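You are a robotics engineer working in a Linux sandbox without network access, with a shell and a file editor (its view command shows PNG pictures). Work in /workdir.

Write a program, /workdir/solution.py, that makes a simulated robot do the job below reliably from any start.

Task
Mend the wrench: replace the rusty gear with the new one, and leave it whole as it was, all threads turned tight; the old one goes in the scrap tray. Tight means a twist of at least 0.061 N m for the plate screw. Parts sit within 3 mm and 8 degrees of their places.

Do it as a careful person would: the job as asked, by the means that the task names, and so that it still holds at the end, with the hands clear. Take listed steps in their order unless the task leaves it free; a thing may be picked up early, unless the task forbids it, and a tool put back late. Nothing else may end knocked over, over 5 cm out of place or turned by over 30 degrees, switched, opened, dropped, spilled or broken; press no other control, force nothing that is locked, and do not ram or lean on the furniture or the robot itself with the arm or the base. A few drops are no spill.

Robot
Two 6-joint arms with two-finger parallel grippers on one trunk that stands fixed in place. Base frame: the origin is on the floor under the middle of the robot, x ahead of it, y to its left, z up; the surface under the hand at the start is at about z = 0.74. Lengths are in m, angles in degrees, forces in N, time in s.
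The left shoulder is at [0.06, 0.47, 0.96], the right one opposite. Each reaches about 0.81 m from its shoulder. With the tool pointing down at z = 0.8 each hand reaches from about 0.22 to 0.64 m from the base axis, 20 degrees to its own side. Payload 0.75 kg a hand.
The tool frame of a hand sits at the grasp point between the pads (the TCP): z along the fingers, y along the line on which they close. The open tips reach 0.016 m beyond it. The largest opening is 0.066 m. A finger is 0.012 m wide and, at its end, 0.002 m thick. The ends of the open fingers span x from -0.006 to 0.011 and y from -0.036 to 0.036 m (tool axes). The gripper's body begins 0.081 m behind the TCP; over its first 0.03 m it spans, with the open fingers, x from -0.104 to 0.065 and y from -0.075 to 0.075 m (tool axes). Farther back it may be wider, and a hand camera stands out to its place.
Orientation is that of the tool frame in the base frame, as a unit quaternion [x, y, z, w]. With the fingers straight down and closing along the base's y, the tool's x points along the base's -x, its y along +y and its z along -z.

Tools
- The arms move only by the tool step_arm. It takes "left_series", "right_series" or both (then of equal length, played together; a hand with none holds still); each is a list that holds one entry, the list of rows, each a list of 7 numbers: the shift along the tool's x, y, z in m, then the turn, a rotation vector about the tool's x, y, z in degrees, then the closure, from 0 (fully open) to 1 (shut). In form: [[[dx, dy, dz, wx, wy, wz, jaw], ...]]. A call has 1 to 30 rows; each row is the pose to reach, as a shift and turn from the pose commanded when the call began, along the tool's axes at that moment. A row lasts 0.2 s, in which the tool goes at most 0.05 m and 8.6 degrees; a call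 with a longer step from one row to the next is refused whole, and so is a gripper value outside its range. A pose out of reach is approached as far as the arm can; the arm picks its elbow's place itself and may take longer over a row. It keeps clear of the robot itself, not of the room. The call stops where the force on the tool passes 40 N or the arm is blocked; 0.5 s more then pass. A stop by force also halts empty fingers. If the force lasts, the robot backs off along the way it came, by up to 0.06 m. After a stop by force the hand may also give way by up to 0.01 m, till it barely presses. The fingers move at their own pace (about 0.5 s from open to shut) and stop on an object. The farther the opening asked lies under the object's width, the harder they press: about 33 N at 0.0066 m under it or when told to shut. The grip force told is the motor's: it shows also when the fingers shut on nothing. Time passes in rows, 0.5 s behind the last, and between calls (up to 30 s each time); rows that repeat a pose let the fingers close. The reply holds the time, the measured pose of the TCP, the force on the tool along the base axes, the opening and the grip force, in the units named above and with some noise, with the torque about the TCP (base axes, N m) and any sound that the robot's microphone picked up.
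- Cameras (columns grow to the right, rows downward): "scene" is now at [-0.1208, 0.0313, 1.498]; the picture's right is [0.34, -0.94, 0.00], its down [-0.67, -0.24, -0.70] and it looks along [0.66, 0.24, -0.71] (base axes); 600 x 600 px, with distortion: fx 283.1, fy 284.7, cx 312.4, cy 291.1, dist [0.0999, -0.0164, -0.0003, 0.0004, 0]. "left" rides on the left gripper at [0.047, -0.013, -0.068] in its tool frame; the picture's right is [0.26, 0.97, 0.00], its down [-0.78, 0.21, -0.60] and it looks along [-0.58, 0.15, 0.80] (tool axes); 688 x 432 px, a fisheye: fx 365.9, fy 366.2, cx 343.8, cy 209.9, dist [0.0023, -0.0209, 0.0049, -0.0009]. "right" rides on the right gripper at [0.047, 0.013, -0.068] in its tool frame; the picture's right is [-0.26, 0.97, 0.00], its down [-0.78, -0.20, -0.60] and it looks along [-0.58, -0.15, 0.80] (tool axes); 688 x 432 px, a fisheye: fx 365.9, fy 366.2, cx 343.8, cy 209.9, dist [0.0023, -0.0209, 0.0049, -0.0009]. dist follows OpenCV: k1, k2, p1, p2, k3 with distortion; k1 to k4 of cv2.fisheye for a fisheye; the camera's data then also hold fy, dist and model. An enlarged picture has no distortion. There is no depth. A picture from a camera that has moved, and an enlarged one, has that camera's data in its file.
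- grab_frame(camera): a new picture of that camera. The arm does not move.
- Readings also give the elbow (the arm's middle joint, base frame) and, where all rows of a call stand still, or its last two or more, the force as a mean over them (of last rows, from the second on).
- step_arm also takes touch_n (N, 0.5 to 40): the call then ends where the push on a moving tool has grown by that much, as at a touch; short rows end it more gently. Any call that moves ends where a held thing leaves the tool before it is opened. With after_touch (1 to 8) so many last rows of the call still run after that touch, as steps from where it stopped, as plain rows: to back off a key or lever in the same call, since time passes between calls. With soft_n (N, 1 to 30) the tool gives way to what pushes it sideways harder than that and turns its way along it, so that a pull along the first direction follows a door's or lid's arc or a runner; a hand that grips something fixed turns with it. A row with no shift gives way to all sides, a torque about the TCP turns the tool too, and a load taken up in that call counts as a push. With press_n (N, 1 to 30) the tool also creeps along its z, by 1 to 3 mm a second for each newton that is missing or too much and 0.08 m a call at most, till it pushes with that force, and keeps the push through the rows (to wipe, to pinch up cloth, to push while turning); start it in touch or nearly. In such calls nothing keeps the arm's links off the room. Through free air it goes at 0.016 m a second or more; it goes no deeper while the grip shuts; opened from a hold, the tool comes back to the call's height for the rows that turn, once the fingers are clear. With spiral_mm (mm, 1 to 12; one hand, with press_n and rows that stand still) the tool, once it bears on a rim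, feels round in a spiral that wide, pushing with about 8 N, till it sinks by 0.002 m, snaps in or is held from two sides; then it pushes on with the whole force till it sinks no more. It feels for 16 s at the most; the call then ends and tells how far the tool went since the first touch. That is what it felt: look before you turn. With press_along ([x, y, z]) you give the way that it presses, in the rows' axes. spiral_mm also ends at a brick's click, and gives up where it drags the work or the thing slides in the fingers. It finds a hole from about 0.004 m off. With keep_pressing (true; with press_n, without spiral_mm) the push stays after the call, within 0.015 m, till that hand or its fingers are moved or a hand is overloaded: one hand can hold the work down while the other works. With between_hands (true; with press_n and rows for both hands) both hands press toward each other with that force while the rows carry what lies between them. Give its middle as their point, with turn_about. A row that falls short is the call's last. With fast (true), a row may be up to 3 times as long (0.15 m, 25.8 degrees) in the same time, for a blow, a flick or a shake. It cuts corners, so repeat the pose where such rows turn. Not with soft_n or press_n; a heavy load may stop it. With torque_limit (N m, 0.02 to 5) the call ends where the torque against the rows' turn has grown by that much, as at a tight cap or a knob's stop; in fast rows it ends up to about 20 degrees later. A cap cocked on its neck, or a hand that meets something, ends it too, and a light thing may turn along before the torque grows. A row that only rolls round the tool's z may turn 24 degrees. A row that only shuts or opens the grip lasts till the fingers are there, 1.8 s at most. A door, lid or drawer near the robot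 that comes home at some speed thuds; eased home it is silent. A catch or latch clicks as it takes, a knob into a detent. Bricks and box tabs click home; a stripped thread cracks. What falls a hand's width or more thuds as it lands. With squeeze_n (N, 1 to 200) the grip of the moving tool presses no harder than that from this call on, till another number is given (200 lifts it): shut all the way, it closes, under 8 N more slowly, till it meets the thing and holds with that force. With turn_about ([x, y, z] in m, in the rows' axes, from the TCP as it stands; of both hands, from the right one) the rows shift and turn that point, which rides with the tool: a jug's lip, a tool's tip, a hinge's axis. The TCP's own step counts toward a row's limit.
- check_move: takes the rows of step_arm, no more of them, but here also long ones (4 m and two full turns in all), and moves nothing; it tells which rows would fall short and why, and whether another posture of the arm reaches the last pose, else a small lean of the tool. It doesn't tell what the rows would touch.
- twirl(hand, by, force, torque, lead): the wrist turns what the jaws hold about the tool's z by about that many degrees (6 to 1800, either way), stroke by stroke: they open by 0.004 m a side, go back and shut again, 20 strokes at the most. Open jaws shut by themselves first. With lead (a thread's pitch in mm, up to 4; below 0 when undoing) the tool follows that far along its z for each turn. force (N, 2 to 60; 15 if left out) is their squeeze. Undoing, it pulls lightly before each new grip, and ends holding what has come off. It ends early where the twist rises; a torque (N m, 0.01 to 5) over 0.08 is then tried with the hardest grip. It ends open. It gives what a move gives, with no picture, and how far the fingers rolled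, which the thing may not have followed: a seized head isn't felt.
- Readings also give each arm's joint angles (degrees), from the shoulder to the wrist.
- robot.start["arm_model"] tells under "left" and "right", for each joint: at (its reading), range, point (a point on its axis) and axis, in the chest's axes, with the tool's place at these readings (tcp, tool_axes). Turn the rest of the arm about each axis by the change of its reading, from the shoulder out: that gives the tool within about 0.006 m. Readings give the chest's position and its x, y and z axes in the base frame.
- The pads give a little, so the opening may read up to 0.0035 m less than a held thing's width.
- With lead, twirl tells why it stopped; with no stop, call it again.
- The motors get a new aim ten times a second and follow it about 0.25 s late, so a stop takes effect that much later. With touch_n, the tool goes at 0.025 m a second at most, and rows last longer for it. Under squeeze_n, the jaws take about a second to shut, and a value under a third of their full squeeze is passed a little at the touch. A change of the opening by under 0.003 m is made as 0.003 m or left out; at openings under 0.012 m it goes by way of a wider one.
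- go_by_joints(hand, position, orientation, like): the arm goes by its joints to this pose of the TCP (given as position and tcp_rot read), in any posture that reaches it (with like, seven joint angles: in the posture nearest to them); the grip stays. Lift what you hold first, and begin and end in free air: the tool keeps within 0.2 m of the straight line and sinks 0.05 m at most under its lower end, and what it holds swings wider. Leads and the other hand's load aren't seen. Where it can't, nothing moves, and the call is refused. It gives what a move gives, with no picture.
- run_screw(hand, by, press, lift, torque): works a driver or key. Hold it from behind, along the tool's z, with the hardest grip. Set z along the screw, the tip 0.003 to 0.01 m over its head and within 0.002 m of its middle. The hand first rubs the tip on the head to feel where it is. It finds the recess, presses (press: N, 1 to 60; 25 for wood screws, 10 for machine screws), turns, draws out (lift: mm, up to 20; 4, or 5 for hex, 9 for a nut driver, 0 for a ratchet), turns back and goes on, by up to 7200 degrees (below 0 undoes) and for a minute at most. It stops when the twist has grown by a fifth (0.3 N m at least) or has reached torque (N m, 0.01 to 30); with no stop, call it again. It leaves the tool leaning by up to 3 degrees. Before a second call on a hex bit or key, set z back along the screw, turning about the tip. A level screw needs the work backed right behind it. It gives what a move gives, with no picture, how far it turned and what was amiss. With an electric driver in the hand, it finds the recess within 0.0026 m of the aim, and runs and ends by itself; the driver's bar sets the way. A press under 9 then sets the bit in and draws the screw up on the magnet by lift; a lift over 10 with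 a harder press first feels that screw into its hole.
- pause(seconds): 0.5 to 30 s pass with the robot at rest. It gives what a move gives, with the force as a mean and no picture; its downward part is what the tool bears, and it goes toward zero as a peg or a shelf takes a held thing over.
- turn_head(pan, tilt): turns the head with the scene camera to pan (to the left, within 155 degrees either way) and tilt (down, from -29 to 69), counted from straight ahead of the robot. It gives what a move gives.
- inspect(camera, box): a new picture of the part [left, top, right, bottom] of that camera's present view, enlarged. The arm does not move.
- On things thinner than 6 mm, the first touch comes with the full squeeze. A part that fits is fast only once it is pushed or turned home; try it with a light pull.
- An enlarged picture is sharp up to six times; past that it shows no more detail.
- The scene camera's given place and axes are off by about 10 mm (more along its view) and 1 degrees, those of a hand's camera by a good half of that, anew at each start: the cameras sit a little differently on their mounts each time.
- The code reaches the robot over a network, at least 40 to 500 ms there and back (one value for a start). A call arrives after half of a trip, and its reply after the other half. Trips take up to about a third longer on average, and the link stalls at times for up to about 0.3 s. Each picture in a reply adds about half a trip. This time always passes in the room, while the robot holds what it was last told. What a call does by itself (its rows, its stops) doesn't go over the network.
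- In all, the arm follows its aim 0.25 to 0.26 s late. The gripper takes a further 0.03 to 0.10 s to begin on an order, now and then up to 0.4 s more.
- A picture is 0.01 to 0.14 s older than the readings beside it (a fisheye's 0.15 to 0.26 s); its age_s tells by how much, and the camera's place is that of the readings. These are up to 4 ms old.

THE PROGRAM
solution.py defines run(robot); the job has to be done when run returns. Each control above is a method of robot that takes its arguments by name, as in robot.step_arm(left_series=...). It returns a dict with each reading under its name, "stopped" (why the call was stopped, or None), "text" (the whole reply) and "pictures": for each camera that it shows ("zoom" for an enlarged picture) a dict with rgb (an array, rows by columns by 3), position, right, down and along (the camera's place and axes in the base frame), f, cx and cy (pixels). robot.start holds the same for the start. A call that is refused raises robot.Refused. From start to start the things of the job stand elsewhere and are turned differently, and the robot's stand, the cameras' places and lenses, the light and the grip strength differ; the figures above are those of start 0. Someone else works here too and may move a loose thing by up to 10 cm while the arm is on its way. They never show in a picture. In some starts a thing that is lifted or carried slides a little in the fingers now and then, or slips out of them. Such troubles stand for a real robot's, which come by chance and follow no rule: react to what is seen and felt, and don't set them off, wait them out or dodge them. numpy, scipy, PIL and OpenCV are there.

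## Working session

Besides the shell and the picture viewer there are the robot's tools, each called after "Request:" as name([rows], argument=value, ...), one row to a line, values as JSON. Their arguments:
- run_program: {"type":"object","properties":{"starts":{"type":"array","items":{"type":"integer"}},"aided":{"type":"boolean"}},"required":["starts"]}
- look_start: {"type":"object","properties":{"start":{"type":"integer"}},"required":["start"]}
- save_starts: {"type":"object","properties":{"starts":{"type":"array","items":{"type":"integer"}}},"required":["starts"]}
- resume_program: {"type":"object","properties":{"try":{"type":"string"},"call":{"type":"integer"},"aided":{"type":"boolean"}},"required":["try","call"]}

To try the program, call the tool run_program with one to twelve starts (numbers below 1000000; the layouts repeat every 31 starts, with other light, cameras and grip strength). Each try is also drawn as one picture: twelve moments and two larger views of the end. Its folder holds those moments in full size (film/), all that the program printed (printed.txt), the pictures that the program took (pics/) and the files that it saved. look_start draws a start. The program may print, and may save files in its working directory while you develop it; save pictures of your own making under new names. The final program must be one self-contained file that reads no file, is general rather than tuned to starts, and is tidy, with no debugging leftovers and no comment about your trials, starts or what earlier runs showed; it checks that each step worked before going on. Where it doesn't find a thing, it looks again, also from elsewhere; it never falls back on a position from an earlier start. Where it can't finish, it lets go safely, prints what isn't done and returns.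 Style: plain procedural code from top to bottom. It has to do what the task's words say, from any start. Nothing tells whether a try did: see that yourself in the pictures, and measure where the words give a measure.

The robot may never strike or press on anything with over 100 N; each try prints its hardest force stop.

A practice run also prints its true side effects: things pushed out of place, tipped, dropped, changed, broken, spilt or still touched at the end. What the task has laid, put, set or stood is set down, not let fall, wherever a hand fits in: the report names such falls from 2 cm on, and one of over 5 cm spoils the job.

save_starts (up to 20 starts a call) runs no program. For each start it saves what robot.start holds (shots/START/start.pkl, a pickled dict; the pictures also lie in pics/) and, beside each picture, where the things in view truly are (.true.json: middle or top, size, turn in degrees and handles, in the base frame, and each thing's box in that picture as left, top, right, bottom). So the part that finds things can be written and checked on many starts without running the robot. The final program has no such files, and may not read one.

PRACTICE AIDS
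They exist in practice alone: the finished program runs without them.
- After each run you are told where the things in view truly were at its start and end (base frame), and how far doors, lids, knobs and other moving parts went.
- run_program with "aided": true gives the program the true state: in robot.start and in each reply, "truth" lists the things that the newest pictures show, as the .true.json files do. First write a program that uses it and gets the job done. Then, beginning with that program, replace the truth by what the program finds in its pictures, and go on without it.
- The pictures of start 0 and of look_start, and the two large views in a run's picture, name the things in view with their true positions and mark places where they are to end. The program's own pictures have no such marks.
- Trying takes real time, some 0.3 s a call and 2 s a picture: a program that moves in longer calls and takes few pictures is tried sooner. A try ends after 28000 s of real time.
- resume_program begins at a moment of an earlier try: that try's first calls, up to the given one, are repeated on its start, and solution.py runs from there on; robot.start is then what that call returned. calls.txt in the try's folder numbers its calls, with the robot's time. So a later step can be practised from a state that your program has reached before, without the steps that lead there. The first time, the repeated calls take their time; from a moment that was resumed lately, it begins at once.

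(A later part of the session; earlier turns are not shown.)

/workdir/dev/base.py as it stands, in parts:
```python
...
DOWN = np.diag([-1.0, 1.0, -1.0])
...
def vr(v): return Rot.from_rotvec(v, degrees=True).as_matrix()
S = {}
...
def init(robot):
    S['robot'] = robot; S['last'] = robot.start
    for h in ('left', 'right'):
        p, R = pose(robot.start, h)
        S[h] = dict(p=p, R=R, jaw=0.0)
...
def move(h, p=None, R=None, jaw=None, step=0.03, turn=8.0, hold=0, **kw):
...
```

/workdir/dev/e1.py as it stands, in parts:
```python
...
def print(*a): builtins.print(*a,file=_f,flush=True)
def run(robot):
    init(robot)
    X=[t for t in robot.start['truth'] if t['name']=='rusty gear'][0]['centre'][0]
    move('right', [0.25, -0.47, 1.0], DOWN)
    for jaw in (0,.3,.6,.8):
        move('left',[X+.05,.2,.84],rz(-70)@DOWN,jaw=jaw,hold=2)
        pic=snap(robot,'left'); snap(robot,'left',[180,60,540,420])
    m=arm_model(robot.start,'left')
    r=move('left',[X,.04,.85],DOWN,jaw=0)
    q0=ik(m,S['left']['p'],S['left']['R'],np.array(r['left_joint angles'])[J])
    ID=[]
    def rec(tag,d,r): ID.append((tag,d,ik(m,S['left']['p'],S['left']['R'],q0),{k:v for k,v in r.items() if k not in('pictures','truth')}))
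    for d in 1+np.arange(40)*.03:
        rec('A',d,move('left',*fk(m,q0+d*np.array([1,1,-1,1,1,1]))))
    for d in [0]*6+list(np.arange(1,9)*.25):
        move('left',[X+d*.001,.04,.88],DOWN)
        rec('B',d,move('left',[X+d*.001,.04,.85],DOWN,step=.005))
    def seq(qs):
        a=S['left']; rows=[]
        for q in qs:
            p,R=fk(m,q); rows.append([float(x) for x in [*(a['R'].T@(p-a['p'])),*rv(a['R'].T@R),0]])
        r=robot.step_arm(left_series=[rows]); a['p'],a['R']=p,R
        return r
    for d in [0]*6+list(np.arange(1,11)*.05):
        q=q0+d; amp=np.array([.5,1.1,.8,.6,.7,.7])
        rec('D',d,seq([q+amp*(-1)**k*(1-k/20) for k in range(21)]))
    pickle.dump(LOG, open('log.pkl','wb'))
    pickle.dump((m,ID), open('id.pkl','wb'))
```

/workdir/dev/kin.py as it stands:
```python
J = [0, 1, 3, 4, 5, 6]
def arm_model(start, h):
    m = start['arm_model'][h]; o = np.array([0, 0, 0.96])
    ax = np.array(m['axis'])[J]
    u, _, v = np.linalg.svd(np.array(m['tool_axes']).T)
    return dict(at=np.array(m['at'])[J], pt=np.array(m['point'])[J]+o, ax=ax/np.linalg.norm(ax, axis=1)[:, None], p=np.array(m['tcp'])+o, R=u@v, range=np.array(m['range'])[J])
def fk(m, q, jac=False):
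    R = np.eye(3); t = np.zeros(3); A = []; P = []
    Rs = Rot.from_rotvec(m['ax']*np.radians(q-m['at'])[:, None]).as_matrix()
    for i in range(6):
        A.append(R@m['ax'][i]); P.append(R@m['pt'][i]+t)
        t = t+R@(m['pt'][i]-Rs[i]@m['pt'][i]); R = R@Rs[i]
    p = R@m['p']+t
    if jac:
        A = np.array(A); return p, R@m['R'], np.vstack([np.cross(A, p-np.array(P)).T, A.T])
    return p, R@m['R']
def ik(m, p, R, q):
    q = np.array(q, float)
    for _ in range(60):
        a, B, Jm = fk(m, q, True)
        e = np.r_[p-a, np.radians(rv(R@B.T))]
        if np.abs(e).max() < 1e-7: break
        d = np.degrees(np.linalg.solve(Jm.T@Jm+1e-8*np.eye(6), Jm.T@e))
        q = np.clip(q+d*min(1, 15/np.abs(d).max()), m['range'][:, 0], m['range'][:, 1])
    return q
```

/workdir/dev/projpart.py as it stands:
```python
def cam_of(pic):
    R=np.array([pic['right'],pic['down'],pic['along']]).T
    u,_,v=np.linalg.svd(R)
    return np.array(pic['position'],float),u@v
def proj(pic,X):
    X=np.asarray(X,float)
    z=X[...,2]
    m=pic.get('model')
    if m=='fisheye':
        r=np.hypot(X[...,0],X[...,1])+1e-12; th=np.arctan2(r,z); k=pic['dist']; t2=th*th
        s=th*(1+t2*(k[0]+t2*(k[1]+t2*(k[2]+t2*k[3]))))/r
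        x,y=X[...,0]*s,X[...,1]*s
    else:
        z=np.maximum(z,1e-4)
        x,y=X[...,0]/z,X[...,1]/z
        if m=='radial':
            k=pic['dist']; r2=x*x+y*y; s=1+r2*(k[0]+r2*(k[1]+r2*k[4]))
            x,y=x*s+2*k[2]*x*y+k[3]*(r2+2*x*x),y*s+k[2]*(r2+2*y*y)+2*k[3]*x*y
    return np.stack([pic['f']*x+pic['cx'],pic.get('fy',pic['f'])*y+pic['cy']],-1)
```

View /workdir/pics/m.png

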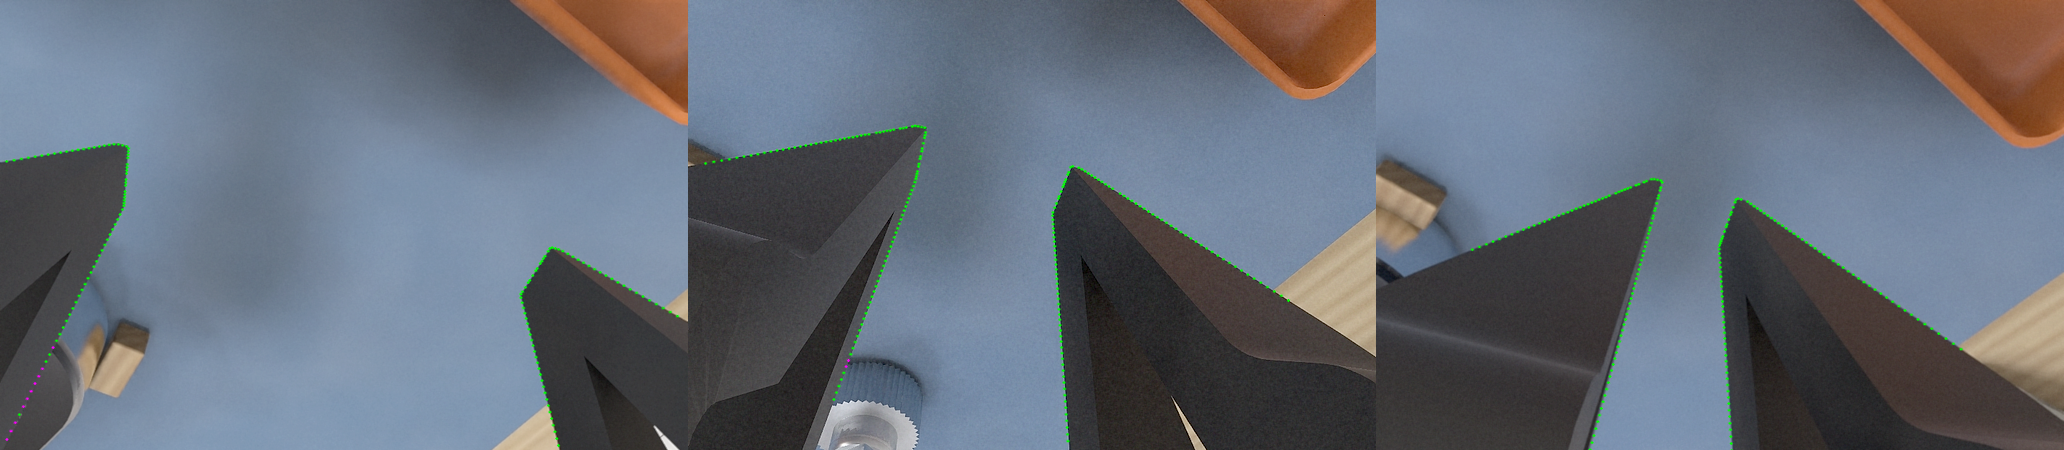

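```bash
cd /workdir; cat > dev/t2.py <<'EOF'
from geo import *
exec(open('/workdir/dev/kin.py').read())
np.set_printoptions(precision=2)
for s in (0,1):
    m,ID=pickle.load(open(f'/workdir/runs/005_start{s}/id.pkl','rb'))
    E=np.array([q-np.array(r['left_joint angles'])[J] for _,_,q,r in ID]); Wr=np.array([r['left_contact_force']+r['left_wrist_torque'] for *_,r in ID])
    A=np.c_[E,np.ones(len(E))]; c=np.linalg.lstsq(A,Wr,rcond=None)[0]; print(c.T,(Wr-A@c).std(0),Wr.std(0))
    Jm=fk(m,ID[0][2],True)[2]; print(np.linalg.inv(Jm).T)
    if s==0:
        for i in range(23,46): print(E[i],Wr[i])
        for i in range(115,138,2): print(E[i],Wr[i])
EOF
python3 dev/t2.py
```

```text
[[  4.46  -5.67   9.94   3.99  14.25  -0.93  -3.28]
 [ -4.03   6.42 -10.86  -3.1  -16.16   1.57   2.91]
 [  0.02   3.36   3.24   0.15   1.42  -0.23   0.95]
 [  0.04  -0.01   0.06   0.14   0.09  -0.01  -0.04]
 [ -0.06   0.08   0.14  -0.04   0.09  -0.04   0.06]
 [ -0.09  -0.04   0.02  -0.1    0.01  -0.23  -0.04]] [2.38 2.62 0.57 0.07 0.06 0.04] [4.62 5.14 1.39 0.08 0.07 0.07]
[[-1.42  2.67 -4.98 -0.    2.31 -1.42]
 [-1.17 -3.25  6.06 -0.   -2.81 -1.17]
 [ 0.   -1.07 -1.44 -0.    2.51  0.  ]
 [ 0.23  0.65 -1.21 -0.65  1.33  0.4 ]
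 [-0.28  0.53 -0.99  0.8   1.1  -0.48]
 [-0.   -0.    0.    0.   -0.    1.  ]]
[-0.2   0.06  0.41  0.24 -0.54  0.15] [-5.4   6.8   1.6  -0.07  0.03 -0.06]
[-0.2   0.01  0.41  0.24 -0.54  0.15] [-5.9   5.3   1.7   0.06  0.12 -0.05]
[-0.2   0.06  0.41  0.24 -0.44  0.15] [-4.7   5.4   2.5   0.05  0.11 -0.07]
[-0.2   0.11  0.41  0.24 -0.24  0.15] [-3.    3.    2.2  -0.02  0.09 -0.11]
[-0.2   0.06  0.41  0.24 -0.24  0.15] [-5.3   4.5   2.5   0.01  0.09 -0.07]
[-0.2  -0.14  0.41  0.24 -0.44  0.15] [-9.    8.1   0.7  -0.06 -0.03 -0.07]
[-0.2  -0.14  0.41  0.24 -0.54  0.05] [-8.6   9.4   1.   -0.02 -0.01 -0.11]
[-0.2  -0.54  0.81  0.24 -0.84  0.05] [-0.7   1.5   1.2   0.01  0.1  -0.08]
[-0.2  -0.94  0.71  0.24 -0.74 -0.05] [-2.7   3.9  -0.5  -0.16 -0.01 -0.11]
[-0.2  -1.34  0.81  0.24 -0.54 -0.05] [ 4.1  -6.2  -2.1   0.11  0.03  0.07]
[-0.2  -1.54  0.71  0.14 -0.84 -0.05] [-1.7   0.   -3.6  -0.02 -0.06  0.1 ]
[-0.2  -1.74  0.71  0.34 -0.74 -0.05] [ 4.5  -5.5  -2.2  -0.01  0.06  0.03]
[-0.2  -1.84  0.81  0.34 -0.74 -0.05] [  7.7  -10.4   -3.2    0.1   -0.02   0.04]
[-0.2  -1.74  0.71  0.24 -0.64 -0.05] [ 5.7  -7.3  -4.   -0.03 -0.12  0.04]
[-0.2  -1.84  0.71  0.24 -0.74 -0.05] [  7.2  -10.    -3.8    0.09   0.02   0.02]
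[-0.2  -1.59  0.71  0.24 -0.44 -0.05] [ 10.   -11.3   -2.2    0.1    0.     0.05]
[-0.2  -1.64  0.71  0.24 -0.54 -0.05] [ 2.9  -2.7  -3.   -0.02 -0.07  0.02]
[-0.2  -1.69  0.71  0.24 -0.74 -0.05] [-0.2  -0.7  -3.   -0.01 -0.15  0.07]
[-0.2  -1.74  0.71  0.24 -0.84 -0.05] [-0.3  -0.2  -4.   -0.02 -0.12  0.08]
[-0.2  -2.14  0.81  0.24 -1.04 -0.05] [-0.1   0.1  -5.5   0.   -0.12  0.08]
[-0.2  -2.14  0.81  0.24 -1.04 -0.05] [ 0.5  -0.6  -4.9  -0.05 -0.13  0.04]
[-0.2  -0.14  0.81  0.24 -0.84 -0.05] [-7.1   6.8   1.2  -0.07  0.02  0.08]
[-0.2  -1.24  0.81  0.24 -0.94 -0.05] [-4.4   3.9  -2.6  -0.12 -0.05  0.04]
[-0.2  -1.24  0.61  0.24 -0.64  0.35] [-0.8   2.   -3.   -0.12 -0.05 -0.08]
[-0.2  -1.24  0.61  0.24 -0.64  0.45] [-0.9   2.3  -1.8  -0.09 -0.03 -0.09]
[-0.2  -1.24  0.61  0.24 -0.64  0.55] [ 0.5  -0.6  -2.4  -0.07  0.02 -0.04]
[-0.2  -1.24  0.61  0.24 -0.24  0.25] [ 5.3  -6.4  -1.1  -0.1   0.01 -0.06]
[-0.2  -1.24  0.61  0.14 -0.64 -0.15] [-0.8   1.1  -2.1  -0.02 -0.1   0.14]
[-0.2  -1.24  0.61  0.04 -0.44 -0.25] [ 3.2  -5.7  -0.8   0.12  0.07  0.09]
[-0.2  -1.24  0.61  0.14 -0.54 -0.35] [ 1.8  -3.3  -2.   -0.12 -0.05  0.1 ]
[-0.2  -1.24  0.61  0.14 -0.94 -0.45] [-4.2   4.6  -3.2  -0.11  0.01  0.12]
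[-0.2  -1.24  0.71  0.14 -0.94 -0.45] [-0.5  -0.7  -1.4   0.02  0.12  0.14]
[-0.2  -1.24  0.71  0.14 -0.94 -0.55] [-0.4  -0.3  -0.9   0.01  0.09  0.13]
[-0.2  -1.24  0.71  0.24 -0.84 -0.35] [-1.1   1.7  -2.   -0.14 -0.01  0.14]
[-0.2  -1.24  0.41  0.24 -0.14 -0.65] [ 6.   -7.4  -2.3  -0.1  -0.02  0.14]
[[  0.44  -4.84   7.92   1.36  10.04  -0.77  -3.62]
 [  1.78   6.3  -10.07  -0.95 -14.01   1.59   3.98]
 [ -0.56   3.48   2.26   0.38   1.05  -0.48   0.63]
 [ -0.     0.01  -0.03   0.15   0.08  -0.01  -0.05]
 [ -0.02   0.     0.02  -0.11   0.12   0.01   0.1 ]
 [  0.01  -0.    -0.04  -0.24  -0.    -0.2    0.13]] [1.28 1.75 0.55 0.06 0.06 0.05] [3.54 4.61 1.38 0.07 0.07 0.07]
[[-1.6   2.01 -3.65 -0.    1.64 -1.6 ]
 [-1.13 -2.86  5.18  0.   -2.32 -1.13]
 [ 0.   -1.27 -1.24 -0.    2.51  0.  ]
 [ 0.23  0.57 -1.04 -0.61  1.28  0.44]
 [-0.32  0.4  -0.73  0.87  0.9  -0.62]
 [-0.   -0.    0.    0.   -0.    1.  ]]
```

```bash
cd /workdir; python3 - <<'EOF'
s=open('dev/e1.py').read()
s=s[:s.index('def run')]+'''
def run(robot):
    init(robot)
    X=.415
    move('right', [0.25, -0.47, 1.0], DOWN)
    m=arm_model(robot.start,'left')
    p0=np.array([X,.04,.86]); rad=p0-[.06,.47,.86]; rad/=np.linalg.norm(rad); tan=np.cross([0,0,1],rad)
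    r=move('left',p0-[0,0,.01],DOWN,jaw=0)
    r=move('left',p0,DOWN,jaw=0)
    q0=ik(m,S['left']['p'],S['left']['R'],np.array(r['left_joint angles'])[J])
    ID=[]
    def rec(tag,d,r): ID.append((tag,d,ik(m,S['left']['p'],S['left']['R'],q0),{k:v for k,v in r.items() if k not in('pictures','truth')}))
    ks=list(range(20))+list(range(20,-1,-1))
    for k in ks: rec('pitch',k,move('left',p0,vr(tan*.03*k)@DOWN,hold=4))
    for k in ks: rec('rad',k,move('left',p0+rad*k*.0001,DOWN,hold=4))
    for k in ks: rec('z',k,move('left',p0-[0,0,k*.0003],DOWN,hold=4))
    for k in ks: rec('tan',k,move('left',p0+tan*k*.0004,DOWN,hold=4))
    for k in ks: rec('lean',k,move('left',p0,vr(rad*.05*k)@DOWN,hold=4))
    pickle.dump((m,ID,rad,tan), open('id.pkl','wb'))
    print(robot.check_move(left_series=[[[0,0,0,0,0,0,0],[-.05,-.05,0,0,0,0,0]]])['text'])
'''
open('dev/e1.py','w').write(s)
EOF
cat dev/base.py dev/kin.py dev/projpart.py dev/e1.py > solution.py
```

```text
(no output)
```

Request:
run_program(starts=[0], aided=true)

```text
start 0: the program ran to its end; ended at 357 s after 209 calls; force stops 0; side effects: none; picture: runs/007_start0/film.png
truly, at the start (base frame, m): gear middle [0.333, 0.223, 0.779], turned 147.0 degrees; ratchet cover plate middle [0.415, 0.07, 0.786], turned -90.0 degrees; plate screw middle [0.403, 0.038, 0.78], turned -90.0 degrees; plate screw middle [0.427, 0.038, 0.78], turned -90.0 degrees; red reversing lever middle [0.415, 0.05, 0.791], turned -90.0 degrees; rusty gear middle [0.415, 0.088, 0.785], turned -90.0 degrees; scrap tray top [0.49, 0.303, 0.756], turned -90.0 degrees; wrench body middle [0.415, -0.031, 0.766], turned -90.0 degrees; yellow t-handle hex key middle [0.47, -0.277, 0.811], turned -90.0 degrees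; blue work board middle [0.45, 0.018, 0.767], turned -90.0 degrees; scrap tray middle [0.49, 0.303, 0.766], turned -90.0 degrees
truly, at the end (base frame, m): gear middle [0.333, 0.223, 0.779], turned 147.0 degrees; ratchet cover plate middle [0.415, 0.07, 0.786], turned -90.0 degrees; plate screw middle [0.403, 0.038, 0.78], turned -90.0 degrees; plate screw middle [0.427, 0.038, 0.78], turned -90.0 degrees; red reversing lever middle [0.415, 0.05, 0.791], turned -90.0 degrees; rusty gear middle [0.415, 0.088, 0.785], turned -90.0 degrees; scrap tray top [0.49, 0.303, 0.756], turned -90.0 degrees; wrench body middle [0.415, -0.031, 0.766], turned -90.0 degrees; blue work board middle [0.45, 0.018, 0.767], turned -90.0 degrees; scrap tray middle [0.49, 0.303, 0.766], turned -90.0 degrees; yellow t-handle hex key middle [0.47, -0.277, 0.811], turned -90.0 degrees; wrench leaflet middle [0.773, 0.076, 0.873], turned -82.0 degrees
```

```bash
cd /workdir; cat > dev/t2.py <<'EOF'
from geo import *
exec(open('/workdir/dev/kin.py').read())
m,ID,rad,tan=pickle.load(open(f'/workdir/runs/007_start0/id.pkl','rb'))
for tag in ('pitch','rad','z','tan','lean'):
        I=[i for i in ID if i[0]==tag]
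        Q=np.array([np.array(r['left_joint angles'])[J]-I[0][2] for _,d,q,r in I])
        P=np.array([r['left_position'] for _,d,q,r in I])*1000; F=np.array([r['left_mean force'] for _,d,q,r in I])
        print(tag)
        for j in ((1,2,4) if tag in('pitch','rad','z') else (0,3,4,5)): print(j,' '.join('%3.0f'%x for x in (Q[:,j]-Q[0,j])*10))
        for n,a in (('r',rad),('t',tan),('z',[0,0,1])): 
            if (n=='t')==(tag in('tan','lean')): print(n,' '.join('%3.0f'%x for x in (P-P[0])@a*10)); print('F',' '.join('%3.0f'%x for x in F@a*10))
EOF
python3 dev/t2.py; tail -n 3 runs/007_start0/log.txt
```

```text
pitch
1   0   0   0   0   0   0   0   0   0   0   0   0   0   0   0   0   0   0   0   0   0   0   0   0   0   0   0   0   0   0   0   0   0   0   0   0   0   0   0   0   0
2   0   0   0   0   0   0   0   0   0   0  -2  -2  -2  -2  -2  -2  -2  -2  -2  -2  -2  -2  -2  -2  -2  -2  -2  -2  -2  -2  -2  -2  -2  -2  -2  -2  -2  -2  -2  -2  -2
4   0   0  -1  -1  -1  -1  -1   2   2   2   5   5   5   5   5   5   5   5   5   5   5   5   5   5   5   6   6   6   6   6   6   6   6   6   4   1   1   1   1   1   1
r   0   0   3   3   3   3   3 -10 -10 -10  -6  -6  -6  -6  -6  -6  -6  -6  -7  -7  -7  -7  -7  -7  -6 -10 -10 -10 -10 -10 -10 -10 -10 -10  -5   4   4   4   4   4   4
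F  35  33  83  88  90  89  95 -36 -41 -42 -112 -28 -27 -25 -25 -27 -28 -22 -19 -14 -16 -14 -16 -12 -14 -113 -115 -114 -113 -113 -112 -114 -113 -120 -14  78  77  75  74  74  74
z   0   0   0   0   0   0   0  -2  -2  -2  10  11  11  11  11  11  11  11  11  11  11  11  11  11  11  11  11  11  11  11  11  11  11  11  11   5   5   5   5   5   5
F  -2  -0   0   2   0   2   4 -11 -13 -13 -15  -3  -3  -3  -4  -4  -6  -3  -8  -6  -6  -7  -6  -5  -7 -10 -10 -12 -12 -11  -9  -8 -10 -16  -2   6  -1   4   1   2  -1
rad
1   0   0   0   0   0   0   0   0   0   0   0   0   0   0   0   0   0   0   0   0   0   0   0   0   0   0   0   0   0   1   1   1   1   1   1   1   1   1   1   1   1
2   0   0   0   0   0   0   0   0  -2  -2  -2  -3  -3  -4  -3  -3  -8  -8  -8  -8  -8  -8  -8  -8  -8  -8  -8  -8  -8  -8  -8  -7  -7  -7  -7  -7  -7  -4   2   2   2
4   0   0   0   2   2   2   3   3   3   3   3   5   5   5   5   5   7   7   7   7   7   7   7   7   7   7   7   7   7   7   7   2   2   2   2   2   2   0  -2  -2  -2
r   0   0   0  -6  -6  -6 -12 -12  -2  -2  -2  -0  -0  -0  -0  -0  10  10  10  10  10  10  10  10  10  12  12  12  12  12  12  24  24  24  24  24  24  15   1   1   1
F  77  76  74 -50 -51 -51 -105 -123 -136 -142 -142 -140 -137 -88 -133 -136 -164 -164 -165 -165 -166 -162 -159 -162 -165 -49 -46 -45 -46 -45 -47  63  78  78  74  76  74  95 126 125 123
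z   0   0   0   0   0   0   5   5  17  17  17  21  21  21  21  21  43  43  43  43  43  43  43  43  43  43  43  43  43  43  43  35  35  35  35  35  35  18 -12 -12 -12
F   1   2   2 -11  -8  -8 -15 -13  -7  -9 -10  -9  -9  -3  -8  -8  -2  -5  -3  -3  -2  -3  -3  -3  -6  10   8   8   9  12  10  20  16  18  16  17  17  11   1   1   1
z
1   0   0   0   0   0   0   0   0   0   0   0   0   0   0   0   0   0   0   0   0   0   0   0   0   0   0   0   0   0   0   0   0   0   0   0   0   0   0   0   0   0
2   0   0   0   3   3   3   3   3   3   3   3   3   3   3   3   3   3   3   4   5   4   4   4   4   4   4   5   5   4   4   4   4   4   4   4   4   4   4   4   4   4
4   0   0   0  -3  -3  -3  -4  -4  -4  -4  -4  -4  -4  -6  -6  -6  -6  -6  -8  -7  -8  -8  -8  -8  -8  -8  -6  -6  -6  -6  -6  -6  -5  -5  -5  -5  -4  -4  -4  -3  -3
r   0   0   0  -6  -7  -7  -1  -1  -1  -1  -1  -1  -1   3   3   3   3   3   5   1   3   3   3   2   2   2  -2  -2  -2  -2  -2  -2  -6  -6  -6  -6  -8  -8  -8 -13 -13
F 125 126  65 130  87  84 103 103  53  48  48  49  50  57  56  56  55  58  95 -39  12  19  16 -29 -33 -32 -37 -40  11  13  10  11  39  54  54  54  50  50  50  56  53
z   0   0   0 -18 -18 -18 -18 -18 -18 -18 -18 -18 -18 -16 -16 -16 -16 -16 -24 -24 -24 -24 -24 -24 -24 -24 -24 -24 -26 -26 -26 -26 -26 -26 -26 -26 -26 -26 -26 -24 -24
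F  -1   1   1   0  -4  -3   3   5   2   4   4   4   5   5   7   7   6   4   7  -7   6   8   7  -3  -4  -4  -8  -7 -10  -9  -7 -11 -10  -7  -6  -6 -12 -14 -12 -15 -16
tan
0   0   0   0   0   0   0   0   0   0   0   0   0   0  -1  -1  -1  -1  -3  -3  -3  -4  -4  -4  -4  -4  -4  -4  -4  -4  -4  -4  -4  -4  -4  -4  -4  -3  -3  -3  -2  -2
3   0   0   0   0   0   0   0   0   0   0   0   0   0   0   0   0   0   0   0   0   0   0   0   0   0   0   0   0   0   0   0   0   0   0   0   0   0   0   0   0   0
4   0   1   0   0   0   0   0   0   0   0  -1  -1   1   0   0   0   0  -1  -1  -1  -1  -1  -1  -1  -1   0   0  -1  -1  -1  -1  -1   0   0   0   0   0   2   2   2   2
5   0   0   0   0   0   0   0   0   0   0   0   0  -1  -1  -1  -1  -2  -3  -3  -3  -4  -4  -4  -4  -4  -4  -4  -4  -4  -4  -4  -4  -4  -4  -4  -4  -3  -3  -3  -2  -2
t   0   0   1   1   1   1   1   1   1   1   1   1   1  10  10  10  19  31  31  31  40  40  40  40  40  40  40  40  40  40  40  40  40  40  40  40  34  33  33  21  21
F   6  -3   0   0  -2   0  -3  -1  -2  -3  -6  -5  -5  -7  -6  -6  -8  -3  -4  -7  -4  -5  -5  -7  -2   2   0   3   2   4   6   5   5   7  10   8   8   6   3   5   9
lean
0   0   0   0   0   0   1   1   1   1   1   1   1   3   3   4   4   4   4   4   4   4   4   4   4   4   4   4   4   4   4   4   4   4   4   4   4   4   4   4   4   4
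3   0   0   0   0   0  -1  -1  -1  -1  -1  -1  -1  -7  -7  -7  -7  -7  -7  -7  -7  -7  -7  -7  -7  -7  -7  -7  -7  -7  -7  -7  -4  -4  -4  -4  -4  -4  -4  -3  -3  -3
4   0   0   0   0   0   2   2   2   2   2   2   2   0   0   0   0   0   0   0   0   0  -1  -1  -1  -1  -1  -1  -1   0   0   2   1  -2  -2  -2  -2  -2  -3  -1  -1  -1
5   0   0   0   0   0   2   2   2   2   2   2   2   6   6   7   7   7   7   7   7   7   7   7   7   7   7   7   7   7   7   7   6   6   6   6   6   6   6   5   5   5
t   0   0   0   0   0  -6  -6  -6  -6  -6  -6  -6  -2  -2 -12 -12 -12 -12 -12 -12 -12 -11 -11 -11 -11 -11 -12 -12 -12 -12 -10 -23 -21 -21 -21 -21 -21 -20 -25 -25 -25
F   6   6   7   4   6   6   4   9   5   5   4   9   9   5  10   7   5   5   7   6   6   5   8   6   6  11   8   6   5   6   3   1   1   1   4   2  -0   1   0   3   1
 left t 354.7 p [0.4163 0.0421 0.8523] err [ 1.3  2.1 -7.7] rerr [1.11 0.27 0.23] F [-0.8, 0.6, -1.5] T [-0.03, -0.1, -0.05] w 0.066 0.1 q [50.4, 49.3, 0.0, 52.0, -0.5, 79.7, 50.6] None
 left t 356.4 p [0.4163 0.0421 0.8523] err [ 1.3  2.1 -7.7] rerr [1.15 0.23 0.23] F [-0.1, 0.6, -1.5] T [-0.05, -0.11, 0.0] w 0.066 0.1 q [50.4, 49.3, 0.0, 52.0, -0.5, 79.7, 50.6] None
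left hand would fall short: row 2 (row 2: joint 2 at its end (1 is at the shoulder); short by 0.032 m and 0.0 degrees; no clear posture reaches the last pose from here; it does with the tool turned by [-30.0, 0.0, 0.0] degrees about the base axes)
```

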